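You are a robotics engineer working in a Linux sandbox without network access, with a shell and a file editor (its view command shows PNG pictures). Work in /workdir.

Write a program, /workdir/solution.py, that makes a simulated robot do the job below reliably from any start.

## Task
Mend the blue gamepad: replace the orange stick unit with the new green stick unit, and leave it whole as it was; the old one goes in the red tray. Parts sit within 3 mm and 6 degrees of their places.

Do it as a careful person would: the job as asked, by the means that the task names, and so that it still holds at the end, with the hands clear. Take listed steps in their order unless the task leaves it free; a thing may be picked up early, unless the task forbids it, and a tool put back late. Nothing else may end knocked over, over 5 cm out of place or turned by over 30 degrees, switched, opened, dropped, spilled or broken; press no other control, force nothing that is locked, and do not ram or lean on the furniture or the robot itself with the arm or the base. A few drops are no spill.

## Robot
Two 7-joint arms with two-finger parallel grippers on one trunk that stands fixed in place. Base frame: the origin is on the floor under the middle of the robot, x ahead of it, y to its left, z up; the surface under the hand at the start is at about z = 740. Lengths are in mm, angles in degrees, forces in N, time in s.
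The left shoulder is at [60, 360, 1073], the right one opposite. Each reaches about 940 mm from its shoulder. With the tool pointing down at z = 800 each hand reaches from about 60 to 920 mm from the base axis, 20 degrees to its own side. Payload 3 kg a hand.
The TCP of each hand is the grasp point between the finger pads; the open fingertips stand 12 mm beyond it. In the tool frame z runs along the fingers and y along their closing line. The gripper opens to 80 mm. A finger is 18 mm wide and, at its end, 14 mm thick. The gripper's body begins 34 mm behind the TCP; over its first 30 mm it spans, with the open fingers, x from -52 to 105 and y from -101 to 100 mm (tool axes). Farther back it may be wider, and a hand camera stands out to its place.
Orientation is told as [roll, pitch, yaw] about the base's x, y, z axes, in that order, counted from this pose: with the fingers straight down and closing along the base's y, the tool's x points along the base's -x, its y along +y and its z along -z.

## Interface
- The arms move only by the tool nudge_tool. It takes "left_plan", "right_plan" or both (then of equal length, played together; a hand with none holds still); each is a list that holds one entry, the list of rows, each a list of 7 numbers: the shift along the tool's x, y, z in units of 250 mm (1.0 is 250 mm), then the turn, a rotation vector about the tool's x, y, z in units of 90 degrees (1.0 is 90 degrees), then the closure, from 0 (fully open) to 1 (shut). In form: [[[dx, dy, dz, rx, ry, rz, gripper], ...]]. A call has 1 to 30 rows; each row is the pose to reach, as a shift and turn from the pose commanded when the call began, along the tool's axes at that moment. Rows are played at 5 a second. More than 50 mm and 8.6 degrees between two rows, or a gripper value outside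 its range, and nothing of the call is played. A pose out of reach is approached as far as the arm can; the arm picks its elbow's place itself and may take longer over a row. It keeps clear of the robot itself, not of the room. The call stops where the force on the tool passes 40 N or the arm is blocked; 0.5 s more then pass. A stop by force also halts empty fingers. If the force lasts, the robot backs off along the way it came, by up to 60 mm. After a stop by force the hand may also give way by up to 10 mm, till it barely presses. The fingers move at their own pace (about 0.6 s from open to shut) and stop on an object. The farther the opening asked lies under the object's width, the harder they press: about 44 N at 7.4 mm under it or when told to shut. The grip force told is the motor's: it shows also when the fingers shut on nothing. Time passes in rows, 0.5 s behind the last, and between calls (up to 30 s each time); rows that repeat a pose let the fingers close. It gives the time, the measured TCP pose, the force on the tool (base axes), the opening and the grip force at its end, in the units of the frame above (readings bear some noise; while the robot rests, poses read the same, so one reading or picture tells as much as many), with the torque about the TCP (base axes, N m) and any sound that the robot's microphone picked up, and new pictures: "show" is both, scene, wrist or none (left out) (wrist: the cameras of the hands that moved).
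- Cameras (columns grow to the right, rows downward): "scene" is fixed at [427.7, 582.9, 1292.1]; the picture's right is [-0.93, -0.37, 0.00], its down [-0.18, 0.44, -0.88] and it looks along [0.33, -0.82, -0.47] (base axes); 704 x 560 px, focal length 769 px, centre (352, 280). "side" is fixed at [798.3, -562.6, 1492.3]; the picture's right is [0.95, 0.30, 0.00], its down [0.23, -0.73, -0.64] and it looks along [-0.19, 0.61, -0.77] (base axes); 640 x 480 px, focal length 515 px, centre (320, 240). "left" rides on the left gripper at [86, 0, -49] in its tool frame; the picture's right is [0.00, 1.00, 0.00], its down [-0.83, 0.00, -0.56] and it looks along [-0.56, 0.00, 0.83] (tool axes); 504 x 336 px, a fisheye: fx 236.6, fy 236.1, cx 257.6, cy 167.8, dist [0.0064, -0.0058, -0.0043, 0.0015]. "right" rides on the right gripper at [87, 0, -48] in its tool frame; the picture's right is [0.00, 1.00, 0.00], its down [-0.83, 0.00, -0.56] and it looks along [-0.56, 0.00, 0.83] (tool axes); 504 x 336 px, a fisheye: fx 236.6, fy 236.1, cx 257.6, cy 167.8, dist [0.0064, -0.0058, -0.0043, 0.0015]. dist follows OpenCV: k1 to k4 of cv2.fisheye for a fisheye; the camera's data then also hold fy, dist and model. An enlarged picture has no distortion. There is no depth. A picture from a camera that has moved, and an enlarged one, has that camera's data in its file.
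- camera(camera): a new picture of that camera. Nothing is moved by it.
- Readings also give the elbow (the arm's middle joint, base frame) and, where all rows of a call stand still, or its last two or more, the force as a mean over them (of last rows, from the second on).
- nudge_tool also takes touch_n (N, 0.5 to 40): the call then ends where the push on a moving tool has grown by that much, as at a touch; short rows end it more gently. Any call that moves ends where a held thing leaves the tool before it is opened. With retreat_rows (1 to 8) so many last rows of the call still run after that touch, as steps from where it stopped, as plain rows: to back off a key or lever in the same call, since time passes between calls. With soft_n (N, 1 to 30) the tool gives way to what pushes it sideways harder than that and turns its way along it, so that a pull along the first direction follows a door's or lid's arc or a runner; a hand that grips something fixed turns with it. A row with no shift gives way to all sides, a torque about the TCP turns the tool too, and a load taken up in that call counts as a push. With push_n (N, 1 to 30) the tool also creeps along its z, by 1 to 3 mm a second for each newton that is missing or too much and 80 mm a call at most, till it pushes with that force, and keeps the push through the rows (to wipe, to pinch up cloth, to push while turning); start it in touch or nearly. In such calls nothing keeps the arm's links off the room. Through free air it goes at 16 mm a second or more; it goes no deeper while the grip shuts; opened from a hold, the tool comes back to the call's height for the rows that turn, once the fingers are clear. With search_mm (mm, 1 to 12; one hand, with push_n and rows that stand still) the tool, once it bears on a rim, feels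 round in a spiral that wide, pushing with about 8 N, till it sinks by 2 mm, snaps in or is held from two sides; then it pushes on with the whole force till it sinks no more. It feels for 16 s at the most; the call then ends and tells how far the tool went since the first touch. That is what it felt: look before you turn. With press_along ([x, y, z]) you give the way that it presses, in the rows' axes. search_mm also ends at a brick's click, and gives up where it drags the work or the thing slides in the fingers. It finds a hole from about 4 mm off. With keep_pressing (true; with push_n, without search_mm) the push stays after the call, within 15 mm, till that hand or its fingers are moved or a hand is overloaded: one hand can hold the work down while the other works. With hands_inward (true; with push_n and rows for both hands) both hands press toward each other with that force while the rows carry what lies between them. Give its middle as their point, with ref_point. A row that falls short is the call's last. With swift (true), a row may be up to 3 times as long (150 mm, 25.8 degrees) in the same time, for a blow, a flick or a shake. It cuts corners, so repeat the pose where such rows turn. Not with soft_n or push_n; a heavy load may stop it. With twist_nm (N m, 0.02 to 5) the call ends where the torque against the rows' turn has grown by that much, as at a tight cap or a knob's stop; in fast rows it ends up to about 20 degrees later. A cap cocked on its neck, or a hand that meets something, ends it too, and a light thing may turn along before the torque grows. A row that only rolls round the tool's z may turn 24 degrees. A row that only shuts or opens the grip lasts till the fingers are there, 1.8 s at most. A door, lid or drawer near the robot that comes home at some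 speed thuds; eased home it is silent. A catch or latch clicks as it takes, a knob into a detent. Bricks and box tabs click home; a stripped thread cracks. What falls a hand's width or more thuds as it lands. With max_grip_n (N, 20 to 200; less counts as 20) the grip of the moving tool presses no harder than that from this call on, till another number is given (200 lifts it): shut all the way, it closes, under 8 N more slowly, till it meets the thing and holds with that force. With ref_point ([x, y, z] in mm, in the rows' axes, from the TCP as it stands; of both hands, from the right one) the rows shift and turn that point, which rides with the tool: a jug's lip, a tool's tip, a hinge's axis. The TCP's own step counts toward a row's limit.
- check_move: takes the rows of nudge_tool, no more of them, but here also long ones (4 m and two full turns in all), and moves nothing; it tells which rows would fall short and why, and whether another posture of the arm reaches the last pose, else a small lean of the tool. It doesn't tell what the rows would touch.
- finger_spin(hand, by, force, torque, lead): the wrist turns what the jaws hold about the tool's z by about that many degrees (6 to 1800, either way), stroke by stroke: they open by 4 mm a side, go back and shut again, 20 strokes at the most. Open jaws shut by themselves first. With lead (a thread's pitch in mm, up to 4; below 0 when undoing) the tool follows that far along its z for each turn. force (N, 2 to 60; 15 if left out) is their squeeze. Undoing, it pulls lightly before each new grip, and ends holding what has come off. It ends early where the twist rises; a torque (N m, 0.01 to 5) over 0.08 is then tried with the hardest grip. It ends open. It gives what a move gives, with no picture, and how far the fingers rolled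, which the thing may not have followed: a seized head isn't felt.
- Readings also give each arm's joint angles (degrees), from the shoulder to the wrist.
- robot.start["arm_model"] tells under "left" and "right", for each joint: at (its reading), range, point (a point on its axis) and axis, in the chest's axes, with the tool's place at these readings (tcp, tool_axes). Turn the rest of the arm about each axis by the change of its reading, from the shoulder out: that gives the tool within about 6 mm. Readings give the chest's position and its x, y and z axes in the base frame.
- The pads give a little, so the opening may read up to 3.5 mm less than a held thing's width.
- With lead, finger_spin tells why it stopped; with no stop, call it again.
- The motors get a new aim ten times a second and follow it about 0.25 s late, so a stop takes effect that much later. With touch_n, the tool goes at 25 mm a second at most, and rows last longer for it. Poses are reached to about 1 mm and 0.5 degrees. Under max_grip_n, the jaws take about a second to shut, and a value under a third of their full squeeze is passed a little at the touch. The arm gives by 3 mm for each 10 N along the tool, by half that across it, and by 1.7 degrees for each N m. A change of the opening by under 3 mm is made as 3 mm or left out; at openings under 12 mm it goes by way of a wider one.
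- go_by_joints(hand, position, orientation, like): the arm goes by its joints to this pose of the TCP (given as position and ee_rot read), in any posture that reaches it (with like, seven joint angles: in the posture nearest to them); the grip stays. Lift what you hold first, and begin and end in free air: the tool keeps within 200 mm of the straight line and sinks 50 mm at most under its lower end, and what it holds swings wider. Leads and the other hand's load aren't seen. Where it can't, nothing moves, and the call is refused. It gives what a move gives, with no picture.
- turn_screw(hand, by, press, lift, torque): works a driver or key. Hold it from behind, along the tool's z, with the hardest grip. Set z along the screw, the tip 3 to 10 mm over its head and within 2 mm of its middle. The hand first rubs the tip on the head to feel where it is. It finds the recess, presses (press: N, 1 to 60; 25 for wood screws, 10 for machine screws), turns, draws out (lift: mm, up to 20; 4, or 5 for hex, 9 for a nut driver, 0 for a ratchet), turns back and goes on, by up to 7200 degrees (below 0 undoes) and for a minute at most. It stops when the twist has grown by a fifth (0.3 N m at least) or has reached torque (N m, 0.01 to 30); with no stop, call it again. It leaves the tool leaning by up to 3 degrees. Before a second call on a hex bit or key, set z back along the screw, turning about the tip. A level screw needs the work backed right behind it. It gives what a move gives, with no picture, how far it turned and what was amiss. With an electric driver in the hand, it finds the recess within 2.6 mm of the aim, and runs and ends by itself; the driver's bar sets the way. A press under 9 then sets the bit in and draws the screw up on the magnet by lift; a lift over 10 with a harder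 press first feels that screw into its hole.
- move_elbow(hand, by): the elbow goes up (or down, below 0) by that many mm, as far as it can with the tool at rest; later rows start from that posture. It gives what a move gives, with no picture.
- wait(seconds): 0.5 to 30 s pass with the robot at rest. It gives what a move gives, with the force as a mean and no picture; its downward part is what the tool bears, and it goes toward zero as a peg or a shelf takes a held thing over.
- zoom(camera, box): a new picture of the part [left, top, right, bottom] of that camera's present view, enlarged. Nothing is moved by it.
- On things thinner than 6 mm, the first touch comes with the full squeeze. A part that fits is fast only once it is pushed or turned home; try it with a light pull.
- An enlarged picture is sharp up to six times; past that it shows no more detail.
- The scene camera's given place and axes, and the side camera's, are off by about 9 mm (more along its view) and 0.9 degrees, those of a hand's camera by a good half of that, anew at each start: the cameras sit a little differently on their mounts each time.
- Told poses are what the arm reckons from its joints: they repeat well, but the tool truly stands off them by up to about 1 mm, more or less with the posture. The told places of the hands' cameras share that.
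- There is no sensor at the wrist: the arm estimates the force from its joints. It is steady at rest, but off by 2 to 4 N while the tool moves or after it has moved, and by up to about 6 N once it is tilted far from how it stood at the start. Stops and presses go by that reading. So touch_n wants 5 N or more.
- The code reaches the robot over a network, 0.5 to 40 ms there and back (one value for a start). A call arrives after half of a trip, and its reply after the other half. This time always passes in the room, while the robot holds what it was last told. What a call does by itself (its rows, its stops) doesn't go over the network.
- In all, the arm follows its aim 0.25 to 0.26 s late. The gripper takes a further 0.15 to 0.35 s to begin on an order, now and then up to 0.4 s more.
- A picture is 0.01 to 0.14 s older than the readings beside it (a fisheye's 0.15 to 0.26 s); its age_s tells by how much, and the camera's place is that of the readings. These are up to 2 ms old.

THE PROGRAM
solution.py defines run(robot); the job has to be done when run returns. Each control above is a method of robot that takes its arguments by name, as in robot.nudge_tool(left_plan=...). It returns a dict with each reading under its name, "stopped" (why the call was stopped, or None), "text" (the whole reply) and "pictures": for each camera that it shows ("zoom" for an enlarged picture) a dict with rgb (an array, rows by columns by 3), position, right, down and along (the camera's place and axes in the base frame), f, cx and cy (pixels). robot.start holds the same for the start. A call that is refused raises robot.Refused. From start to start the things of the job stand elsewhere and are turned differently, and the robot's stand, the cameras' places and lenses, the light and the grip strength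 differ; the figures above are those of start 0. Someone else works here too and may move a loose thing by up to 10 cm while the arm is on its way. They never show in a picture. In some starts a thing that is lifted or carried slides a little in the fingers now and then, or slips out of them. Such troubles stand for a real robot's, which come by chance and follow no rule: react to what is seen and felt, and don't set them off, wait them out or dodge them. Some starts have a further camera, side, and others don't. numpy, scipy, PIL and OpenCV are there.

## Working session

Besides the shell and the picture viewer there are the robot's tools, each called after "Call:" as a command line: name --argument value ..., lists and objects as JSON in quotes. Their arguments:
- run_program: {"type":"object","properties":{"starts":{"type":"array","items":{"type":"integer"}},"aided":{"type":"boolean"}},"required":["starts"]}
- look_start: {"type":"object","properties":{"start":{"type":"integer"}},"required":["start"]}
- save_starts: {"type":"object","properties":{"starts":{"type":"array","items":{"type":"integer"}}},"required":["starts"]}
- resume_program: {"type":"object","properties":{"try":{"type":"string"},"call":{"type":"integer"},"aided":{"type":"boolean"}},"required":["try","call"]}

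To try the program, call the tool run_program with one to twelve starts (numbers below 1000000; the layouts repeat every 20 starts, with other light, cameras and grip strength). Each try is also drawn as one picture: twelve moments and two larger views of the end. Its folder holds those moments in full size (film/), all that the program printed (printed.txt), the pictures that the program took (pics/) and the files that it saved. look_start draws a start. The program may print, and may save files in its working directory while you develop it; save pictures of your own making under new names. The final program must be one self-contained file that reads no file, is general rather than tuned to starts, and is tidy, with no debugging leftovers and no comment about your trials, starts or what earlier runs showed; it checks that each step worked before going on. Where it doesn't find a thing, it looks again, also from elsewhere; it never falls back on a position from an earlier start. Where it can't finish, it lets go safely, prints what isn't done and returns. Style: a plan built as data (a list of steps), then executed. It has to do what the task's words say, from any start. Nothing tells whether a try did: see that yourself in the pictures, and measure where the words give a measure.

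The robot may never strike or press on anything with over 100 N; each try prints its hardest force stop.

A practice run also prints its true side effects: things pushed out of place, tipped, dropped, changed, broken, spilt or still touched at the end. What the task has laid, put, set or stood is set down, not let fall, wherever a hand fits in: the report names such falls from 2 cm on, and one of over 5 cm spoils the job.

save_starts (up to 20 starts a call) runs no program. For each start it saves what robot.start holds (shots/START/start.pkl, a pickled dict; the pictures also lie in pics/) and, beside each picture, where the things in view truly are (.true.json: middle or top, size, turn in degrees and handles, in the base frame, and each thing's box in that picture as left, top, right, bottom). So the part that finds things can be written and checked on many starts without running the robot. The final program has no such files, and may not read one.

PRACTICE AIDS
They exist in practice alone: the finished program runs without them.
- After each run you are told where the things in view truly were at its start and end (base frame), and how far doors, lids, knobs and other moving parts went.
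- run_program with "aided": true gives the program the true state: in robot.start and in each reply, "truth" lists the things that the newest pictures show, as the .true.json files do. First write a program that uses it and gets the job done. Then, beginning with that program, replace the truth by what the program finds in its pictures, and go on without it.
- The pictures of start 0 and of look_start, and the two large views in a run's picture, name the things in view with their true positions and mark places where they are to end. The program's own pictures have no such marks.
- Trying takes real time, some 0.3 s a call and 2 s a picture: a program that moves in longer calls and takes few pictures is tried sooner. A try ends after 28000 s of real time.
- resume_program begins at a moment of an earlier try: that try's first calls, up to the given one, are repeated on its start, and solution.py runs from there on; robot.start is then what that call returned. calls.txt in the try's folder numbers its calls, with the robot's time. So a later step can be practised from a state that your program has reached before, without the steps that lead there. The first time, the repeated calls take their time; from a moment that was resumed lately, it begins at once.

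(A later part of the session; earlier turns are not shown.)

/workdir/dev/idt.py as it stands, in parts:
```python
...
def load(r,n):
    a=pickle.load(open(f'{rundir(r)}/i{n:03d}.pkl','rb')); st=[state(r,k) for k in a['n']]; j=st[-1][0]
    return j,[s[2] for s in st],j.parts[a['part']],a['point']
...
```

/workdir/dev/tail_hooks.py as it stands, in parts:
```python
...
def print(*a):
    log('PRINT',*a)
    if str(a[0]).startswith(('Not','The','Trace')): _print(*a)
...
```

```bash
cd /workdir; cut -c1-230 runs/040_start18/log.txt | sed -n 95,282p
```

```text
#102 t126 r 14 [721.6  31.5 926.5] y0p0 err [1.7 0.  0.6] 0.5 F [-2  1 -1] E [ 307 -194 1209] o 17.6 g 0.1  
  view 22 right lookouts<search
  view 23 right candidates:new_unit<search
     ident 1.00/135 [762.8  32.4 761. ] y85 t0 green[762,33,761]y175t0 0.7s
#107 t131 r 9 [762.8  32.4 803.8] y-45p-15 err [ 0.1 -0.2 -0.3] 0.4 F [-1  1  2] E [ 319 -163 1095] o 17.6 g 0.1  
#108 t133 r 1 [762.8  32.4 803.7] y-45p-15 err [ 0.  -0.4 -0. ] 0.2 F [1 2 0] E [ 318 -162 1098] o 79.9 g 0.0  
  view 24 right examine:new_unit<search
#111 t137 r 15 [762.8  32.4 861.8] y45p15 err [ -1.7  -0.9 -35.9] 57.6 F [-1  0  0] E [ 339 -191 1059] o 79.9 g 0.0  ['right hand out of reach, approached as far as the arm can: row 7 (row 7: the arm is stretched; short by 5.0 mm 
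  view 25 right examine:new_unit<search
     ident 0.99/313 [761.8  32.4 761.8] y85 t1 green[762,33,761]y175t0 2.7s
     plan new unit right Hold(line=None, width=5, gap=18, shut=0, core=1) tilt 0 [0. 0. 0.] 0.0s
#115 t144 r 15 [761.9  32.4 801.4] y80p-10 err [-0.   0.4 -0.2] 0.4 F [-1  0  0] E [ 354 -227 1122] o 79.9 g 0.1  
#116 t146 r 1 [761.9  32.5 801.4] y80p-10 err [-0.1  0.3 -0.3] 0.3 F [-1  0  0] E [ 354 -227 1122] o 17.6 g 0.1  
  view 26 right see_part:new_unit<line_up
     fit 0.98/58 [761.7  32.3 776. ] y85.0 t0.0  green[762,33,761]y175t0 0.1s
     plan new unit right Hold(line=None, width=5, gap=18, shut=0, core=1) tilt 0 [0. 0. 0.] 0.1s
#120 t148 r 1 [761.7  32.3 796.4] y75p-10 err [ 0.5 -0.1  0.8] 0.2 F [0 0 2] E [ 353 -225 1122] o 17.6 g 0.0  
#121 t150 r 4 [761.7  32.3 776. ] y75p-10 err [-0.   0.5 -0.2] 0.1 F [0 1 0] E [ 355 -223 1108] o 17.6 g 0.0 touch_n=8 
#122 t152 r 1 [761.7  32.4 775.9] y75p-10 err [-0.   0.5 -0.1] 0.1 F [ 1  2 -1] E [ 355 -223 1107] o 5.0 g 34.0 max_grip_n=45 
#123 t153 r 5 [761.7  32.3 788. ] y75p-10 err [0.5 0.2 0.1] 0.1 F [ 0  1 -1] E [ 354 -225 1116] o 5.0 g 33.9  
  view 27 right see_load:new_unit<take
     fit 0.88/96 [761.8  31.3 788.6] y84.3 t0.9 held [ 1.2  0.  -0.9][-1.  9. -9.] green[762,32,774]y175t1 0.1s
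     fit 0.87/99 [762.1  31.9 788.3] y84.0 t0.7 held [ 0.6 -0.  -0.4][-1. 11. -9.] green[762,32,774]y175t1 0.1s
#128 t158 r 14 [644.7 -50.  787.4] y-9p-9 err [-0.2 -0.5  0.2] 0.3 F [-1  1  1] E [ 271 -188 1253] o 5.0 g 34.6  
  view 28 right see_load:new_unit<put
     fit 1.00/96 [643.5 -50.1 788.9] y-0.3 t1.4 held [ 1.   0.1 -1. ][-1. 11. -9.] green[644,-50,774]y90t1 0.1s
     fit 0.79/98 [643.3 -50.3 788.6] y-1.1 t0.2 held [ 1.2 -0.1 -0.8][-1.  9. -9.] green[644,-50,774]y90t1 0.1s
#132 t161 r 1 [644.6 -50.1 784.2] y-10p-11 err [-0.1 -0.1  0.2] 0.4 F [0 1 0] E [ 270 -185 1252] o 5.0 g 33.9  
#133 t162 r 3 [644.6 -50.1 773.7] y-10p-11 err [0.1 0.6 1.9] 0.2 F [0 2 3] E [ 273 -183 1246] o 5.0 g 34.4 touch_n=7 
#134 t164 r 1 [644.6 -49.9 775. ] y-10p-11 err [-0.1  0.2 -0.9] 0.2 F [-2  0  2] E [ 273 -183 1245] o 18.0 g 0.0  
#135 t165 r 2 [644.6 -49.8 801.5] y-10p-11 err [-0.4 -0.6 -0.6] 0.1 F [ 1  2 -1] E [ 264 -189 1262] o 18.0 g 0.1  
  view 29 right see_part:new_unit<release
     fit 0.92/161 [644.  -49.2 776.6] y0.3 t0.0  green[645,-49,761]y90t0 0.1s
@@@@@ result True
     plan right thumb grip right Hold(line=None, width=19, gap=36, shut=18.2, core=-3.5) tilt 0 [0. 0. 0.] 0.0s
#139 t170 r 16 [ 662.8 -266.1  787.6] y90p0 err [ 0.6 -0.4 -0.2] 0.2 F [-1  1  1] E [ 313 -345 1279] o 18.0 g 0.1  
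#140 t172 r 1 [ 663.  -266.3  787.5] y90p0 err [ 0.3 -0.1 -0.1] 0.1 F [-1  1  1] E [ 313 -345 1279] o 36.0 g 0.1  
  view 30 right see_part:right_thumb_grip<line_up
     fit 0.99/86 [ 663.  -266.2  763.1] y-0.1 t0.0  black[663,-265,754]y-90t0 0.1s
     plan right thumb grip right Hold(line=None, width=19, gap=36, shut=18.2, core=-3.5) tilt 0 [0. 0. 0.] 0.0s
#144 t174 r 1 [ 663.  -266.2  782.6] y90p0 err [ 0.2  0.1 -0.1] 0.2 F [-1  3  0] E [ 315 -345 1276] o 36.0 g 0.0  
#145 t176 r 4 [ 663.  -266.2  763.1] y90p0 err [ 0.3  0.2 -0.9] 0.2 F [0 2 1] E [ 325 -344 1264] o 36.0 g 0.0 touch_n=8 
#146 t177 r 1 [ 663.1 -266.2  762.8] y90p0 err [ 0.2  0.1 -0.6] 0.1 F [0 2 1] E [ 325 -344 1264] o 18.7 g 3.6 max_grip_n=45 
#147 t179 r 5 [ 663.  -266.2  775.1] y90p0 err [-0.1  0.6 -0.2] 0.2 F [ 1  1 -1] E [ 318 -342 1272] o 18.7 g 2.7  
  view 31 right see_load:right_thumb_grip<take
     fit 0.84/58 [ 663.  -265.5  775.7] y-0.1 t1.4 held [-0.5  0.  -0.8][ 1.  1. 90.] black[663,-265,767]y-90t0 0.0s
     fit 0.44/68 [ 663.  -266.2  765.5] y-0.1 t0.1 held [0.1 0.  9.4][ 0.  0. 90.] black[663,-265,767]y-90t0 0.1s
#151 t186 r 26 [779.1 -59.8 823.2] y-85p52 err [ 0.7 -0.4  0.6] 0.4 F [-2  2  1] E [ 373 -305 1149] o 18.7 g 3.0  
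#152 t188 r 4 [779.1 -59.8 798.2] y-85p52 err [ 0.3 -0.1  0.5] 0.1 F [-1  2 -2] E [ 376 -303 1133] o 18.7 g 2.7 touch_n=8 
#153 t190 r 1 [779.2 -59.9 798.4] y-85p52 err [ 0.2 -0.   0.3] 0.1 F [-1  2 -2] E [ 376 -303 1133] o 35.6 g 0.1  
#154 t191 r 4 [779.2 -59.9 848.5] y-85p52 err [ 0.3 -0.  -0.1] 0.1 F [-1  2  0] E [ 367 -302 1167] o 35.6 g 0.0  
  view 32 right 
@@@@@ laid right thumb grip [50. -4.  0.] black[781,-80,754]y-85t180
===== right thumb grip board
#158 t197 r 15 [739.4 -59.9 926.5] y0p0 err [ 0.8 -0.3  0.4] 0.3 F [-1  1 -1] E [ 310 -237 1243] o 35.6 g 0.0  
  view 33 right lookouts<search
  view 34 right candidates:right_thumb_grip<search
     ident 0.61/88 [757.6 -74.4 785.5] y-47 t104  0.7s
  view 35 right candidates:right_thumb_grip<search
     ident 0.58/95 [737.5 -86.  789.2] y3 t3  0.7s
  view 36 right candidates:right_thumb_grip<search
     ident 0.98/82 [725.8 -33.3 796.4] y103 t178 black[726,-33,787]y-90t0 1.1s
  view 37 right candidates:right_thumb_grip<search
     ident 0.76/99 [741.2   0.4 781.8] y154 t167  0.6s
  view 38 right candidates:right_thumb_grip<search
     ident 0.77/97 [738.    0.2 780.4] y1 t2  0.7s
  view 39 right candidates:right_thumb_grip<search
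     ident 0.75/95 [644.8 -53.2 771.2] y161 t170 green[645,-49,761]y90t0 0.6s
  view 40 right candidates:right_thumb_grip<search
     ident 0.49/104 [ 755.3 -225.2  774.9] y-151 t174  0.5s
  view 41 right candidates:right_thumb_grip<search
     ident 0.51/82 [ 800.7 -319.9  757.5] y-153 t89  0.5s
  view 42 right candidates:right_thumb_grip<search
     ident 0.56/108 [798.8 213.3 759. ] y157 t88  0.5s
  view 43 right candidates:right_thumb_grip<search
     ident 0.31/54 [702.9 215.8 754.8] y90 t179  0.5s
  view 44 right candidates:right_thumb_grip<search
     ident 0.96/47 [780.  -80.1 756.3] y-46 t180 black[781,-80,754]y-85t180 0.5s
#183 t220 r 9 [780.  -80.1 853.4] y-45p15 err [-0.5 -0.2 -0. ] 0.4 F [-1  6  0] E [ 362 -253 1134] o 35.6 g 0.1  
#184 t222 r 1 [779.8 -80.1 853.4] y-45p15 err [-0.3 -0.2 -0. ] 0.3 F [-1  6  0] E [ 362 -253 1134] o 79.6 g 0.0  
  view 45 right examine:right_thumb_grip<search
#187 t224 r 15 [780.  -80.1 853.4] y45p15 err [-2.9 -1.  -0.6] 68.9 F [2 1 2] E [ 369 -255 1075] o 79.6 g 0.0  ['right hand out of reach, approached as far as the arm can: row 5 (row 5: the arm is stretched; short by 3.0 mm and 6.
  view 46 right examine:right_thumb_grip<search
     ident 0.99/122 [777.7 -77.5 755.3] y-53 t134 black[781,-80,754]y-85t180 1.4s
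     plan right thumb grip right Hold(line=None, width=19, gap=26, shut=18.2, core=-3.5) tilt 134 [ 3.  -1.5  9.9] 1.2s
#191 t230 r 6 [785.3 -79.4 789.5] y-0p0 err [-0.2  0.4  0.7] 0.3 F [ 0  0 -1] E [ 354 -231 1132] o 79.6 g 0.0  
#192 t232 r 1 [785.2 -79.3 789.7] y-0p-0 err [-0.1  0.3  0.5] 0.2 F [ 0  0 -1] E [ 354 -231 1132] o 26.3 g 0.0  
  view 47 right see_part:right_thumb_grip<line_up
     fit 0.61/38 [785.  -82.1 749.7] y-50.6 t134.1  black[781,-80,754]y-85t180 0.1s
     plan right thumb grip right Hold(line=None, width=19, gap=36, shut=18.2, core=-3.5) tilt 134 [-1.9 -1.6 10.3] 0.2s
#196 t236 r 1 [785.2 -79.2 789.9] y-0p-0 err [-0.1  0.2  0.3] 0.1 F [ 0  0 -1] E [ 354 -231 1132] o 36.4 g 0.1  
#197 t237 r 1 [782.9 -80.6 789.6] y5p0 err [-0.2 -0.4  0.8] 0.3 F [-1  2 -1] E [ 354 -232 1137] o 36.4 g 0.1  
#198 t239 r 5 [782.9 -80.6 760. ] y5p0 err [ 0.1 -0.4  0.2] 0.3 F [-2  2  0] E [ 357 -232 1115] o 36.4 g 0.1 touch_n=8 
#199 t240 r 1 [783.  -80.7 760. ] y5p-0 err [ 0.1 -0.2  0.3] 0.2 F [-2  0 -1] E [ 357 -232 1115] o 18.4 g 3.4 max_grip_n=45 ['stopped in row 3 (right hand): the held thing left the tool; the commanded pose is now the measured one'
#200 t242 r 4 [782.9 -80.6 772. ] y5p0 err [ 0.1 -0.3 -0.2] 0.3 F [ 0  0 -2] E [ 356 -232 1125] o 18.4 g 3.8  
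  view 48 right see_load:right_thumb_grip<take
     fit 0.60/70 [786.9 -80.6 761.9] y20.5 t140.8 held [-3.8 -0.   9.8][-20. 140.  -7.] black[781,-81,767]y-85t180 0.0s
     fit 0.43/75 [784.6 -80.8 756.3] y20.5 t142.5 held [-1.5  0.  15.4][-20. 141.  -7.] black[781,-81,767]y-85t180 0.0s
#205 t246 r 14 [ 662.8 -266.6  779.8] y75p-32 err [ 0.2  0.3 -0.2] 0.1 F [0 3 0] E [ 313 -481 1240] o 18.4 g 3.4  
  view 49 right see_load:right_thumb_grip<put
     fit 0.53/68 [ 665.  -258.9  772.6] y90.9 t109.1 held [-2.7  0.  10. ][-20. 140.  -7.] black[663,-266,773]y-16t137 0.1s
     fit 0.48/66 [ 666.2 -254.9  768.1] y90.9 t109.0 held [-3.8 -0.  16. ][-20. 140.  -7.] black[663,-266,773]y-16t137 0.1s
#209 t249 r 1 [ 662.8 -266.6  776.8] y75p-32 err [ 0.3  0.3 -0.3] 0.1 F [1 4 0] E [ 315 -481 1238] o 18.4 g 3.6  
#210 t250 r 3 [ 662.8 -266.6  766.3] y75p-32 err [0.5 0.1 0.5] 0.1 F [0 3 0] E [ 318 -482 1231] o 18.4 g 3.8 touch_n=7 
#211 t252 r 1 [ 663.  -266.6  766.5] y75p-32 err [0.3 0.1 0.2] 0.1 F [0 3 0] E [ 318 -482 1231] o 36.4 g 0.1  
#212 t253 r 3 [ 663.1 -266.5  797.6] y75p-32 err [-0.3 -0.1 -0.4] 0.1 F [ 0  1 -2] E [ 306 -480 1251] o 36.4 g 0.0  
#213 t255 r 1 [ 663.  -266.6  797.5] y75p-32 err [-0.2  0.1 -0.3] 0.0 F [ 0  1 -2] E [ 306 -480 1251] o 18.4 g 0.0  
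#216 t261 r 13 [ 625.1 -258.5  926.5] y0p0 err [ 0.  -0.3  0.4] 0.1 F [-1  2  0] E [ 214 -298 1354] o 18.4 g 0.1  
  view 50 right lookouts<search
  view 51 right candidates:right_thumb_grip<search
     ident 0.95/93 [ 664.1 -258.1  756.4] y-144 t180 black[665,-258,754]y-17t180 0.6s
#221 t266 r 9 [ 664.1 -258.1  795.5] y-45p-15 err [-0.5 -0.2 -0.4] 0.0 F [0 1 0] E [ 274 -210 1269] o 18.4 g 0.0  
#222 t268 r 1 [ 663.9 -258.2  795.4] y-45p-15 err [-0.1 -0.4 -0.4] 0.1 F [1 1 0] E [ 274 -211 1269] o 79.9 g 0.1  
  view 52 right examine:right_thumb_grip<search
#225 t273 r 15 [ 664.1 -258.1  795.5] y45p-15 err [ 0.2 -0.1  0.2] 0.2 F [-1  1  1] E [ 306 -363 1288] o 79.9 g 0.3  
  view 53 right examine:right_thumb_grip<search
     ident 0.84/190 [ 665.7 -258.1  754.1] y-7 t180 black[665,-258,754]y-17t180 1.6s
     ident 0.86/190 [ 665.7 -258.1  754.1] y-141 t180 black[665,-258,754]y-17t180 1.4s
     plan right thumb grip right Hold(line=None, width=19, gap=36, shut=18.2, core=-3.5) tilt 180 [ 8.7 -0.  13.9] 0.1s
#229 t278 r 1 [ 665.7 -258.1  786.6] y50p-15 err [0.1 0.1 0.7] 0.2 F [ 1  2 -1] E [ 312 -371 1280] o 79.9 g 0.1  
#230 t280 r 1 [ 665.8 -258.1  786.8] y50p-15 err [0.  0.1 0.4] 0.2 F [ 1  2 -1] E [ 312 -371 1280] o 35.6 g 0.0  
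  view 54 right see_part:right_thumb_grip<line_up
     fit 0.87/95 [ 664.9 -258.8  746.5] y95.5 t178.7  black[665,-258,754]y-17t180 0.1s
     plan right thumb grip right Hold(line=None, width=19, gap=36, shut=18.2, core=-3.5) tilt 179 [-12.2  -0.1   9.5] 0.1s
#234 t285 r 14 [ 664.8 -258.9  782.8] y100p52 err [-0.6  0.5  0. ] 0.2 F [-2  0  1] E [ 310 -222 1232] o 35.6 g 0.1  
#235 t287 r 4 [ 664.8 -258.9  762. ] y100p52 err [-0.4  0.2 -0.1] 0.2 F [-2  0  0] E [ 316 -219 1218] o 35.6 g 0.0 touch_n=8 
#236 t288 r 1 [ 664.7 -258.8  762. ] y100p52 err [-0.1  0.2  0.1] 0.2 F [-2  0  0] E [ 316 -219 1218] o 18.4 g 4.5 max_grip_n=45 ['stopped in row 2 (right hand): the held thing left the tool; the commanded pose is now the measured
#237 t290 r 4 [ 664.8 -258.9  774. ] y100p52 err [-0.1  0.2 -0. ] 0.2 F [-2  2 -1] E [ 313 -221 1226] o 18.4 g 3.4  
  view 55 right see_load:right_thumb_grip<take
     fit 0.79/58 [ 664.4 -257.5  756.9] y-179.2 t179.2 held [-14.    0.    9.5][-106.   89.  -51.] black[664,-258,766]y-17t180 0.0s
     fit 0.39/59 [ 665.2 -261.4  756.3] y-146.4 t179.0 held [-12.1  -0.   12.9][-105.   88.  -52.] black[664,-258,766]y-17t180 0.0s
#242 t296 r 21 [661.2 103.3 774.5] y-20p-32 err [ 0.4 -0.  -0.2] 0.2 F [-2  1  0] E [ 245 -108 1167] o 18.4 g 3.8  
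  view 56 right see_load:right_thumb_grip<put
     fit 0.75/59 [677.6  97.4 773.8] y79.4 t97.0 held [-14.2   0.    9.5][-106.   89.  -51.] black[669,101,774]y-114t96 0.1s
     fit 0.35/60 [679.1  96.9 771.1] y79.4 t97.3 held [-14.    0.1  12.6][-106.   90.  -50.] black[669,101,774]y-114t96 0.1s
#246 t298 r 1 [661.1 103.3 771.5] y-20p-32 err [ 0.6 -0.1 -0. ] 0.2 F [0 1 1] E [ 246 -108 1165] o 18.4 g 3.9  
#247 t300 r 3 [661.1 103.3 761. ] y-20p-32 err [0.2 0.1 0.2] 0.1 F [-2  1 -1] E [ 247 -106 1158] o 18.4 g 3.8 touch_n=7 
#248 t301 r 1 [661.1 103.4 761.1] y-20p-32 err [0.2 0.  0.1] 0.1 F [-2  2 -2] E [ 247 -106 1158] o 36.4 g 0.1  
#249 t303 r 3 [661.2 103.4 797.2] y-20p-32 err [-0.3 -0.3  0. ] 0.1 F [-2  1 -3] E [ 241 -111 1183] o 36.4 g 0.0  
#250 t304 r 1 [661.1 103.3 797.2] y-20p-32 err [-0.2 -0.2  0. ] 0.1 F [-2  1 -3] E [ 241 -111 1183] o 18.4 g 0.1  
#252 t308 r 8 [637.1  97.5 926.5] y0p0 err [-0.9  0.2 -0.5] 0.4 F [ 0  2 -1] E [ 282 -202 1252] o 18.4 g 0.1  
  view 57 right lookouts<search
  view 58 right candidates:right_thumb_grip<search
     ident 0.82/92 [663.  102.9 755.6] y-23 t64 black[663,103,755]y-98t64 0.7s
  view 59 right candidates:right_thumb_grip<search
     ident 0.74/93 [662.9  20.3 783.7] y99 t92  0.6s
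  view 60 right candidates:right_thumb_grip<search
     ident 0.60/93 [683.7 197.  795.1] y-130 t96  0.8s
  view 61 right candidates:right_thumb_grip<search
     ident 0.57/91 [641.  -41.2 755. ] y1 t7 green[645,-49,761]y90t0 0.7s
  view 62 right candidates:right_thumb_grip<search
     ident 0.65/62 [730.7 -21.3 789.3] y1 t4  0.8s
  view 63 right candidates:right_thumb_grip<search
     ident 0.54/92 [754.7 201.8 796.5] y-157 t97  0.8s
  view 64 right candidates:right_thumb_grip<search
     ident 0.89/90 [719.7 -57.1 787.5] y-6 t7 black[720,-56,787]y-106t6 stick[718,-74,771]y-105t0 orange[719,-56,772]y-105t0 0.7s
#269 t324 r 9 [719.7 -57.1 826.6] y-45p-15 err [-0.8 -0.1  0.1] 0.3 F [0 0 0] E [ 301 -203 1228] o 18.4 g 0.1  
#270 t326 r 1 [719.5 -57.1 826.6] y-45p-15 err [-0.7  0.   0.1] 0.2 F [0 0 0] E [ 301 -203 1228] o 79.9 g 0.1  
  view 65 right examine:right_thumb_grip<search
#273 t332 r 15 [719.7 -57.1 826.6] y45p-15 err [ 0.7 -0.2  0.6] 0.3 F [ 0  1 -1] E [ 337 -303 1236] o 79.9 g 0.2  
  view 66 right examine:right_thumb_grip<search
     ident 0.95/120 [719.6 -56.6 787.3] y1 t6 black[720,-56,787]y-106t6 stick[718,-74,771]y-105t0 2.0s
     plan right thumb grip right Hold(line=None, width=19, gap=36, shut=18.2, core=-3.5) tilt 6 [ 0.1 -0.4 -1.5] 0.0s
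#277 t337 r 9 [720.1 -56.7 820.7] y90p0 err [0.  0.2 0.4] 0.1 F [ 0  2 -1] E [ 353 -297 1203] o 79.9 g 0.0  
#278 t339 r 1 [720.1 -56.7 820.8] y90p0 err [0.  0.1 0.3] 0.1 F [ 0  2 -1] E [ 353 -297 1203] o 35.6 g 0.1  
  view 67 right see_part:right_thumb_grip<line_up
     fit 0.91/53 [720.7 -56.7 795.4] y-0.1 t6.3  black[720,-56,787]y-106t6 orange[719,-56,772]y-105t0 0.1s
     plan right thumb grip right Hold(line=None, width=19, gap=36, shut=18.2, core=-3.5) tilt 6 [ 0.1 -0.4 -1.6] 0.0s
#282 t341 r 1 [720.4 -56.6 815.9] y90p0 err [-0.3  0.2 -0.3] 0.1 F [0 1 1] E [ 354 -297 1200] o 35.6 g 0.0  
#283 t343 r 4 [720.4 -56.6 793.8] y90p0 err [-0.1 -0.  -0.4] 0.1 F [-1  2  0] E [ 359 -294 1187] o 35.6 g 0.0 touch_n=8 
#284 t345 r 1 [720.3 -56.6 793.7] y90p-0 err [-0.   0.2 -0.2] 0.1 F [-1  2 -1] E [ 359 -294 1187] o 20.5 g 10.9 max_grip_n=45 
#285 t346 r 5 [720.4 -56.6 805.8] y90p0 err [0.  0.3 0. ] 0.1 F [-2  1  0] E [ 356 -295 1194] o 20.5 g 10.5  
  view 68 right see_load:right_thumb_grip<take
     fit 0.88/60 [719.7 -57.  807.6] y-0.2 t4.6 held [ 0.7  0.6 -1.9][-4. -4. 90.] black[720,-56,799]y-106t5 0.1s
     fit 0.48/61 [720.3 -56.6 804.1] y-0.2 t1.8 held [ 0.3 -0.   1.6][-1. -1. 90.] black[720,-56,799]y-106t5 0.1s
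#290 t351 r 11 [ 663.9 -239.7  773.1] y50p5 err [ 0.8 -0.4  0. ] 0.2 F [0 1 0] E [ 329 -358 1258] o 20.5 g 11.0  
  view 69 right see_load:right_thumb_grip<put
     fit 0.93/61 [ 663.8 -240.4  775. ] y-39.9 t0.5 held [ 0.9  0.7 -2. ][-4. -4. 90.] black[664,-240,766]y-145t6 0.1s
     fit 0.93/59 [ 663.9 -240.3  774.9] y-39.9 t0.5 held [ 0.7  0.7 -1.9][-4. -4. 90.] black[664,-240,766]y-145t6 0.1s
#294 t353 r 1 [ 664.2 -239.7  770. ] y50p5 err [ 0.5 -0.3 -0. ] 0.3 F [-1  1  0] E [ 331 -356 1256] o 20.5 g 10.5  
#295 t354 r 3 [ 664.2 -239.7  759.5] y50p5 err [ 0.2 -0.2  1.8] 0.5 F [-3  0  4] E [ 334 -355 1251] o 20.5 g 10.6 touch_n=7 
#296 t357 r 1 [ 664.2 -239.8  760.7] y50p5 err [0.2 0.2 0.6] 0.3 F [-1  0  0] E [ 334 -355 1251] o 36.4 g 0.0  
#297 t358 r 2 [ 664.3 -239.7  787.5] y50p5 err [ 0.   0.  -1.5] 0.2 F [ 0  1 -1] E [ 323 -357 1266] o 36.4 g 0.1  
  view 70 right see_part:right_thumb_grip<release
     fit 0.99/86 [ 662.9 -239.7  763.1] y-40.1 t0.0  black[663,-240,754]y-146t0 0.0s
@@@@@ result True
#302 t363 r 6 [ 664.3 -239.7  826.6] y50p5 err [ 0.2  0.2 -0.6] 0.1 F [ 0  0 -1] E [ 307 -358 1287] o 36.4 g 0.1  
#304 t367 r 10 [ 480. -430. 1000.] y0p0 err [ 0.3 -1.  -0.6] 0.2 F [0 2 0] E [  55 -374 1399] o 36.4 g 0.0  
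```

View /workdir/runs/040_start18/film.png

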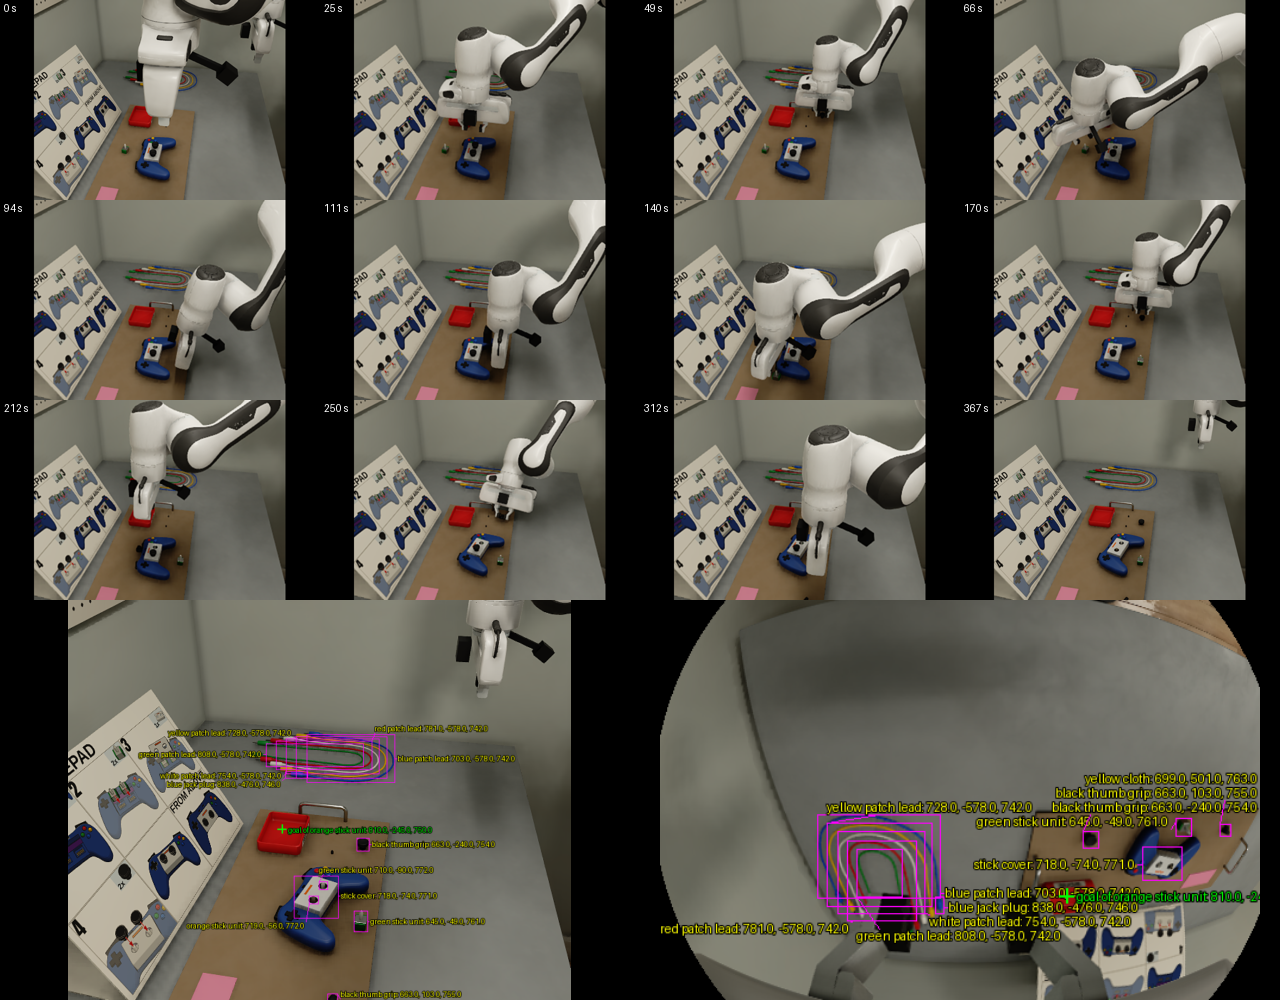

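```bash
cd /workdir; cat dev/tail_hooks.py; sed -n 185,212p runs/040_start18/calls.txt | cut -c1-260; ls runs/040_start18/pics | sed -n 40,60p
```

```text
# ======================= dev hooks
import pickle as _pk, time as _time, traceback as _tb, sys as _sys
np.set_printoptions(suppress=True, precision=1, linewidth=200)
_LOG=open('log.txt','w',buffering=1); _N=[0]; _SPY=[None]; _JOB=[None]
def log(*a): _LOG.write(' '.join(map(str,a))+'\n')
def _tag():
    f=_sys._getframe(2); names=[]
    while f:
        if isinstance(f.f_locals.get('self'),Job) and not f.f_code.co_name.startswith('_'):
            p=f.f_locals.get('part'); names.append(f.f_code.co_name+(':'+p.name.replace(' ','_') if isinstance(p,Part) and not names else ''))
        f=f.f_back
    return '<'.join(names[:2])
def _pp(p): return f"{p.p.round(1)} y{p.yaw:.1f} t{p.tilt:.1f}"
def _tr(point,r=45):
    out=[]
    for t in (_SPY[0].truth or []):
        if 'centre' in t and any(w in t['name'] for w in ('stick','thumb','gamepad')) and 'leaflet' not in t['name'] and np.linalg.norm(np.array(t['centre'])-point)<r:
            out.append(f"{t['name'].split()[0]}{[int(c) for c in t['centre']]}y{t['yaw']:.0f}t{t['tilt']}")
    return ' '.join(out).replace(', ',',')
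_view=Hand.view
def _v(self,picture):
    v=_view(self,picture)
    if picture is not self.camera.wide:
        _N[0]+=1; v.n=_N[0]; d=dict(picture); j=_JOB[0]; tag=_tag()
        P=lambda p:None if p is None else (p.p,p.R)
        d.update(tool=P(self.pose),opening=self.opening,side=self.side,mount=P(self.camera.pose),gains=self.camera.gains,tag=tag,truth=_SPY[0].truth,
                 gamepad=P(j.gamepad),board=j.board and j.board.points,tray=j.tray and j.tray.points,level=j.level,load=self.load and self.load.name,parts={n:dict(pose=P(p.pose),seat=P(p.seat),held=P(p.held),home=P(p.home),last=p.last) for n,p in j.parts.items()})
        d['jpg']=cv2.imencode('.png',np.asarray(d.pop('rgb')))[1]
        _pk.dump(d,open(f'v{_N[0]:03d}.pkl','wb')); log('  view',_N[0],self.side,tag)
    return v
Hand.view=_v
_bf=best_fit
def best_fit(views,*a,**k):
    t=_time.process_time(); b=_bf(views,*a,**k); p=b.placed(views[0])
    if _sys._getframe(1).f_code.co_name=='identify': return b
    log(f"     fit {b.match:.2f}/{b.seen}",_pp(p),('held '+str(b.pose.p.round(1))+str(turn_vector(b.pose.R@DOWNWARD).round(0))) if b.held else '',_tr(p.p,25),f'{_time.process_time()-t:.1f}s')
    return b
_fit=fit
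def fit(sights,others=(),slack=0.0,camera=None):
    o=_fit(sights,others,slack,camera)
    if not slack and _sys._getframe(1).f_code.co_name!='best_fit':
        log('     fit',' | '.join(f"{b.match:.2f}/{b.seen} "+('' if b.held else _pp(b.pose)) for _,b in sights))
    return o
_move=Hand.follow
def _m(self,way,*a,**k):
    ok=_move(self,way,*a,**k); r=self.reply; goal=way[-1]
    extra=[l.replace('the force on the tool changed by as much as was asked','touch').split('; the commanded pose now')[0] for l in r['text'].split('\n') if l.strip() and not l.startswith(('left_','right_','time_s','chest')) and 'joints allow' not in l and 'stops so far' not in l]
    log(f"#{_SPY[0].n} t{r['time_s']:.0f}",self.side[0],len(way),goal.p.round(1),f'y{Pose(R=goal.R@DOWNWARD).yaw:.0f}p{pitch_of(goal.R[2]):.0f}','err',(self.pose.p-goal.p).round(1),f"{np.linalg.norm(turn_vector(self.pose.R@goal.R.T)):.1f}",'F',self.force.round(0).astype(int),'E',np.round(r[self.side+'_elbow']).astype(int),'o',self.opening,'g',r[self.side+'_finger_force'],' '.join(f'{x}={y}' for x,y in k.items() if x not in('dwell','pace','press_along')),extra or '')
    return ok
Hand.follow=_m
class _Spy:
    def __init__(s,robot): s._r=robot; s.start=robot.start; s.Refused=robot.Refused; s.n=0; s.truth=robot.start.get('truth')
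    def __getattr__(s,name):
        f=getattr(s._r,name)
        def g(**k):
            r=f(**k); s.n+=1
            if r.get('pictures') and 'truth' in r: s.truth=r['truth']
            return r
        return g
_init=Job.__init__
def _i(self,robot): _init(self,robot); _JOB[0]=self
Job.__init__=_i
_ident=Job.identify
def _id(self,views,part,point,tilts):
    _pk.dump(dict(n=[v.n for v in views],part=part.name,point=point,tilts=tilts),open(f'i{views[0].n:03d}.pkl','wb'))
    t=_time.process_time(); b=_ident(self,views,part,point,tilts); c=b.pose@part.centre
    log(f"     ident {b.match:.2f}/{b.seen}",c.round(1),f'y{b.pose.yaw:.0f} t{b.pose.tilt:.0f}',_tr(c,25),f'{_time.process_time()-t:.1f}s'); return b
Job.identify=_id
_bring=Job.bring
def _b(self,*a): log('=====',*a); return _bring(self,*a)
Job.bring=_b
def _ti(self,*a): Exception.__init__(self,*a); log('!!!!!',*a)
Trouble.__init__=_ti
_run=run
_print=print
def print(*a):
    log('PRINT',*a)
    if str(a[0]).startswith(('Not','The','Trace')): _print(*a)
def run(robot):
    _SPY[0]=_Spy(robot)
    try: _run(_SPY[0])
    except Exception: log(_tb.format_exc()); _print(_tb.format_exc().strip().split('\n')[-1][:200])
_T0=_time.time(); _lo=Job.lookouts
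def _l(self,about):
    for x in _lo(self,about):
        if _time.time()-_T0>2400: raise RuntimeError('dev time guard')
        yield x
Job.lookouts=_l
185 222.7 s wait
186 222.7 s zoom
187 224.5 s nudge_tool
188 225.5 s wait
189 225.5 s zoom
190 228.1 s check_move
191 230.2 s nudge_tool
192 232.5 s nudge_tool
193 233.6 s wait
194 233.6 s zoom
195 233.9 s check_move
196 235.7 s nudge_tool
197 236.7 s nudge_tool
198 238.6 s nudge_tool
199 239.9 s nudge_tool
200 241.5 s nudge_tool
201 242.5 s wait
202 242.6 s zoom
203 242.7 s check_move
204 242.8 s check_move
205 246.4 s nudge_tool
206 247.5 s wait
207 247.5 s zoom
208 247.7 s check_move
209 248.7 s nudge_tool
210 250.0 s nudge_tool
211 251.7 s nudge_tool
212 253.1 s nudge_tool
083_zoom.png
089_zoom.json
089_zoom.png
097_zoom.json
097_zoom.png
101_zoom.json
101_zoom.png
110_zoom.json
110_zoom.png
118_right.json
118_right.png
123_right.json
123_right.png
125_zoom.json
125_zoom.png
130_zoom.json
130_zoom.png
133_zoom.json
133_zoom.png
139_zoom.json
139_zoom.png
```

```bash
cd /workdir; python3 - <<'E'
import pickle,numpy as np,cv2
ims=[]
for n in (44,45,46,47,48,50):
    d=pickle.load(open(f'runs/040_start18/v{n:03d}.pkl','rb'))
    print(n,d['tag'],d['gamepad'][0].round(1),[(t['name'],t['centre'],t['yaw']) for t in d['truth'] if 'centre' in t and any(w in t['name'] for w in('cover','gamepad','thumb'))])
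    im=cv2.imdecode(d['jpg'],1)[...,::-1]; ims.append(cv2.resize(im,(420,420)))
cv2.imwrite('pics/t.png',np.vstack([np.hstack(ims[:3]),np.hstack(ims[3:])]))
E
```

```text
44 candidates:right_thumb_grip<search [729.1 -50.1 747.2] [('black thumb grip', [726.0, -33.0, 787.0], -90.0), ('black thumb grip', [781.0, -80.0, 754.0], -85.0), ('stick cover', [729.0, -50.0, 771.0], -90.0), ('blue gamepad', [722.0, -50.0, 760.0], -90.0), ('blue gamepad leaflet', [1007.0, -72.0, 873.0], -93.0)]
45 examine:right_thumb_grip<search [729.1 -50.1 747.2] [('black thumb grip', [726.0, -33.0, 787.0], -90.0), ('black thumb grip', [781.0, -80.0, 754.0], -85.0), ('stick cover', [729.0, -50.0, 771.0], -90.0), ('blue gamepad', [722.0, -50.0, 760.0], -90.0), ('blue gamepad leaflet', [1007.0, -72.0, 873.0], -93.0)]
46 examine:right_thumb_grip<search [729.1 -50.1 747.2] [('black thumb grip', [726.0, -33.0, 787.0], -90.0), ('black thumb grip', [781.0, -80.0, 754.0], -85.0), ('stick cover', [729.0, -50.0, 771.0], -90.0), ('blue gamepad', [722.0, -50.0, 760.0], -90.0), ('blue gamepad leaflet', [1007.0, -72.0, 873.0], -93.0)]
47 see_part:right_thumb_grip<line_up [729.1 -50.1 747.2] [('black thumb grip', [726.0, -33.0, 787.0], -90.0), ('black thumb grip', [781.0, -80.0, 754.0], -85.0), ('stick cover', [729.0, -50.0, 771.0], -90.0), ('blue gamepad', [722.0, -50.0, 760.0], -90.0), ('blue gamepad leaflet', [1007.0, -72.0, 873.0], -93.0)]
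48 see_load:right_thumb_grip<take [729.1 -50.1 747.2] [('black thumb grip', [724.0, -33.0, 790.0], -90.0), ('black thumb grip', [781.0, -81.0, 767.0], -85.0), ('stick cover', [728.0, -50.0, 774.0], -90.0), ('blue gamepad', [721.0, -50.0, 764.0], -90.0), ('blue gamepad leaflet', [1007.0, -72.0, 873.0], -93.0)]
50 lookouts<search [729.1 -50.1 747.2] [('black thumb grip', [720.0, -56.0, 787.0], -106.0), ('black thumb grip', [665.0, -258.0, 754.0], -17.0), ('stick cover', [718.0, -74.0, 771.0], -105.0), ('blue gamepad', [711.0, -72.0, 760.0], -105.0)]
```

View /workdir/pics/t.png

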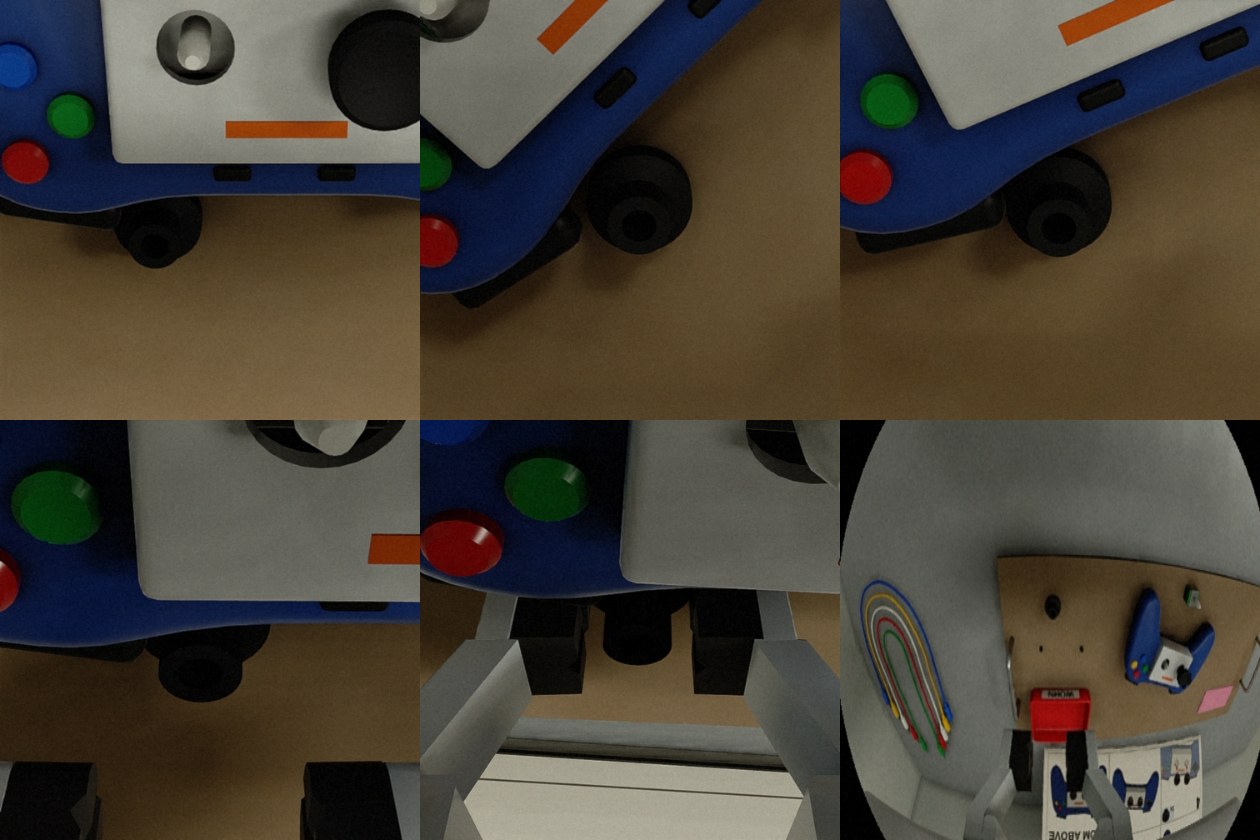

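```bash
cd /workdir; grep -n -E "@@@@@|!!!!!|=====" runs/040_start13/log.txt | cut -c1-200; awk '/laid right thumb grip \[-3[0-9]/{f=1} f' runs/040_start13/log.txt | cut -c1-170 | head -70
```

```text
18:===== right thumb grip board
42:===== new unit board
94:@@@@@ laid right thumb grip [-36.  14.   0.] 
95:===== right thumb grip board
178:@@@@@ result True
197:@@@@@ laid new unit [ 45. -15.   0.] green[680,-58,761]y-69t0
198:===== new unit board
234:@@@@@ result True
253:@@@@@ laid right thumb grip [-52.  37.   0.] black[594,-34,754]y-170t180
254:===== right thumb grip board
430:    ok=accomplish(job,'bring',name,'board'); log('@@@@@ result',ok)
435:    def _b(self,*a): log('=====',*a); return _bring(self,*a)
@@@@@ laid right thumb grip [-36.  14.   0.] 
===== right thumb grip board
#103 t127 r 12 [555.6 -40.8 926.8] y0p0 err [ 0.  -0.1  0.3] 0.1 F [ 0  0 -1] E [ 214 -280 1349] o 35.6 g 0.1  
  view 22 right lookouts<search
  view 23 right candidates:right_thumb_grip<search
     ident 0.58/84 [541.2 -57.4 769.3] y-107 t76 green[545,-48,761]y90t0 0.5s
  view 24 right candidates:right_thumb_grip<search
     ident 0.52/63 [543.8 -59.8 755.7] y1 t1 green[545,-48,761]y90t0 0.4s
  view 25 right candidates:right_thumb_grip<search
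     ident 0.89/92 [620.1 -32.3 793.7] y2 t96 black[626,-32,787]y-90t0 orange[626,-32,772]y-90t0 0.5s
  view 26 right candidates:right_thumb_grip<search
     ident 0.61/89 [637.5   2.  781.4] y121 t54  0.6s
  view 27 right candidates:right_thumb_grip<search
     ident 0.99/97 [ 529.8 -113.3  755.7] y-44 t89 black[530,-113,756]y-133t90 0.6s
#116 t139 r 9 [ 529.8 -113.3  794.9] y-45p-15 err [-0.1 -0.4 -0.6] 0.3 F [-1  1  0] E [ 233 -234 1320] o 35.6 g 0.0  
#117 t140 r 1 [ 529.8 -113.4  794.7] y-45p-15 err [ 0.1 -0.4 -0.3] 0.2 F [-1  1  0] E [ 233 -234 1320] o 79.8 g 0.0  
  view 28 right examine:right_thumb_grip<search
#120 t145 r 15 [ 529.8 -113.3  794.9] y45p-15 err [-0.1 -0.3 -0.1] 0.3 F [-1  2  0] E [ 280 -331 1313] o 79.8 g 0.1  
  view 29 right examine:right_thumb_grip<search
     ident 0.88/186 [ 530.1 -113.2  756.2] y-43 t90 black[530,-113,756]y-133t90 1.7s
     plan right thumb grip right Hold(line=None, width=19, gap=36, shut=18.2, core=-3.5) tilt 90 [-8.9  0.4  6.7] 0.1s
#124 t152 r 16 [ 533.4 -116.2  790.7] y-50p15 err [-0.2  0.6  0.2] 0.3 F [ 0 -1  0] E [ 285 -326 1307] o 79.8 g 0.0  
#125 t154 r 1 [ 533.3 -116.   790.8] y-50p15 err [ 0.2 -0.3  0.2] 0.2 F [0 0 0] E [ 285 -326 1307] o 36.6 g 0.0  
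  view 30 right see_part:right_thumb_grip<line_up
     fit 0.99/93 [ 536.1 -118.6  756.5] y-42.9 t91.1  black[530,-113,756]y-133t90 0.1s
     plan right thumb grip right Hold(line=None, width=19, gap=36, shut=18.2, core=-3.5) tilt 91 [-8.7  0.4  6.4] 0.1s
#129 t157 r 5 [ 533.5 -116.2  787.3] y-50p35 err [ 0.3  0.2 -0.1] 0.3 F [0 0 0] E [ 314 -372 1278] o 36.6 g 0.0  
#130 t158 r 4 [ 533.5 -116.2  766.8] y-50p35 err [0.6 0.4 0.3] 0.3 F [-2  0  2] E [ 324 -371 1265] o 36.6 g 0.1 touch_n=8 
#131 t160 r 1 [ 533.7 -116.1  766.9] y-50p35 err [0.4 0.2 0.4] 0.4 F [-1  0  2] E [ 323 -372 1266] o 19.3 g 2.7 max_grip_n=45 
#132 t162 r 4 [ 533.5 -116.2  778.8] y-50p35 err [-0.  -0.8 -0.6] 0.3 F [-1  0  0] E [ 318 -373 1272] o 19.3 g 2.3  
  view 31 right see_load:right_thumb_grip<take
     fit 0.64/70 [ 535.  -119.1  767.4] y-50.0 t92.7 held [-9.2 -0.4  7. ][ 0. 58.  0.] black[529,-113,768]y-135t90 0.0s
     fit 0.58/69 [ 535.  -118.9  767.8] y-50.0 t91.7 held [-8.8 -0.2  6.8][ 0. 57.  0.] black[529,-113,768]y-135t90 0.0s
#137 t168 r 21 [ 561.3 -272.5  780. ] y75p-32 err [-0.5  0.2 -0. ] 0.3 F [-1  1  0] E [ 260 -562 1234] o 19.3 g 2.5  
  view 32 right see_load:right_thumb_grip<put
     fit 0.70/70 [ 564.4 -261.   778.9] y74.6 t25.1 held [-9.4 -0.5  7.1][ 0. 57.  0.] black[563,-265,771]y65t24 0.1s
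     fit 0.67/70 [ 564.3 -261.2  778.9] y74.6 t25.8 held [-9.2 -0.5  7.1][ 0. 58.  0.] black[563,-265,771]y65t24 0.1s
#141 t170 r 1 [ 561.1 -272.8  777. ] y75p-32 err [-0.4  0.5  0.2] 0.3 F [-1  1  0] E [ 262 -562 1232] o 19.3 g 2.8  
#142 t171 r 3 [ 561.1 -272.8  766.5] y75p-32 err [-0.1 -0.2 -0. ] 0.2 F [-2  0  0] E [ 267 -562 1225] o 19.3 g 2.4 touch_n=7 
#143 t173 r 1 [ 561.  -272.9  766.5] y75p-32 err [-0.3  0.2 -0.2] 0.2 F [-2  0  0] E [ 267 -562 1225] o 36.3 g 0.1  
#144 t174 r 2 [ 560.9 -272.8  795.3] y75p-32 err [-0.1 -0.4 -0.3] 0.2 F [-1  1 -2] E [ 251 -564 1242] o 36.3 g 0.1  
#145 t176 r 1 [ 560.9 -272.9  795.2] y75p-32 err [-0.1 -0.3 -0.3] 0.1 F [-1  1 -2] E [ 251 -564 1242] o 18.4 g 0.0  
#148 t183 r 13 [ 524.6 -261.6  926.8] y0p0 err [-0.2  0.1  0.2] 0.2 F [0 0 0] E [ 145 -341 1388] o 18.4 g 0.1  
  view 33 right lookouts<search
  view 34 right candidates:right_thumb_grip<search
     ident 0.99/97 [ 562.5 -268.8  762.6] y3 t172 black[563,-269,754]y68t0 0.8s
#153 t188 r 9 [ 562.5 -268.8  801.7] y-45p-15 err [0.3 0.4 0.1] 0.3 F [-1  1  1] E [ 243 -276 1330] o 18.4 g 0.0  
#154 t190 r 1 [ 562.6 -268.7  801.7] y-45p-15 err [0.2 0.3 0.1] 0.2 F [-1  1  1] E [ 243 -276 1330] o 80.0 g 0.0  
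  view 35 right examine:right_thumb_grip<search
#157 t195 r 15 [ 562.5 -268.8  803. ] y45p-15 err [-0.5 -0.1 -0.1] 0.2 F [-1  0  1] E [ 265 -428 1318] o 80.0 g 0.0  
  view 36 right examine:right_thumb_grip<search
     ident 0.33/169 [ 577.4 -271.5  752.9] y161 t69  2.1s
#162 t203 r 9 [ 484.6 -261.6  996.8] y0p0 err [-0.2 -0.2  0.1] 0.2 F [0 0 0] E [  68 -365 1399] o 80.0 g 0.0  
  view 37 right lookouts<search
  view 38 right candidates:right_thumb_grip<search
     ident 0.98/87 [ 631.1 -212.5  756.5] y-0 t0 black[632,-212,754]y87t0 0.8s
#167 t210 r 13 [ 631.1 -212.5  795.6] y-80p-15 err [-0.2  0.4  0. ] 0.1 F [0 0 1] E [ 281 -255 1289] o 80.0 g 0.1  
  view 39 right examine:right_thumb_grip<search
#170 t214 r 15 [ 631.1 -212.5  795.6] y10p-15 err [ 0.5  0.1 -0.7] 0.3 F [0 0 0] E [ 297 -340 1297] o 80.0 g 0.0  
  view 40 right examine:right_thumb_grip<search
     ident 0.95/173 [ 632.4 -212.2  754.3] y7 t0 black[632,-212,754]y87t0 2.1s
     plan right thumb grip right Hold(line=None, width=19, gap=36, shut=18.2, core=-3.5) tilt 0 [0.  0.  1.3] 0.1s
#174 t220 r 7 [ 632.4 -212.2  787.8] y40p0 err [-0.1 -0.   0. ] 0.1 F [-1  0  0] E [ 313 -377 1279] o 80.0 g 0.0  
#175 t222 r 1 [ 632.4 -212.2  787.8] y40p0 err [-0.2 -0.1  0.1] 0.1 F [-1  0  0] E [ 313 -377 1279] o 35.9 g 0.0  
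  view 41 right see_part:right_thumb_grip<line_up
     fit 0.99/86 [ 631.9 -212.6  763.3] y7.5 t0.0  black[632,-212,754]y87t0 0.0s
     plan right thumb grip right Hold(line=None, width=19, gap=36, shut=18.2, core=-3.5) tilt 0 [0.  0.  1.3] 0.1s
#179 t224 r 1 [ 631.9 -212.6  786.1] y40p0 err [ 0.4  0.4 -0.3] 0.1 F [0 0 0] E [ 314 -377 1277] o 35.9 g 0.2  
#180 t226 r 4 [ 631.9 -212.6  764.6] y40p0 err [0.4 0.3 0.5] 0.1 F [0 0 1] E [ 324 -375 1265] o 35.9 g 0.1 touch_n=8 
#181 t228 r 1 [ 632.  -212.5  764.7] y40p0 err [0.3 0.1 0.5] 0.1 F [0 0 1] E [ 324 -375 1265] o 18.6 g 2.8 max_grip_n=45 
```

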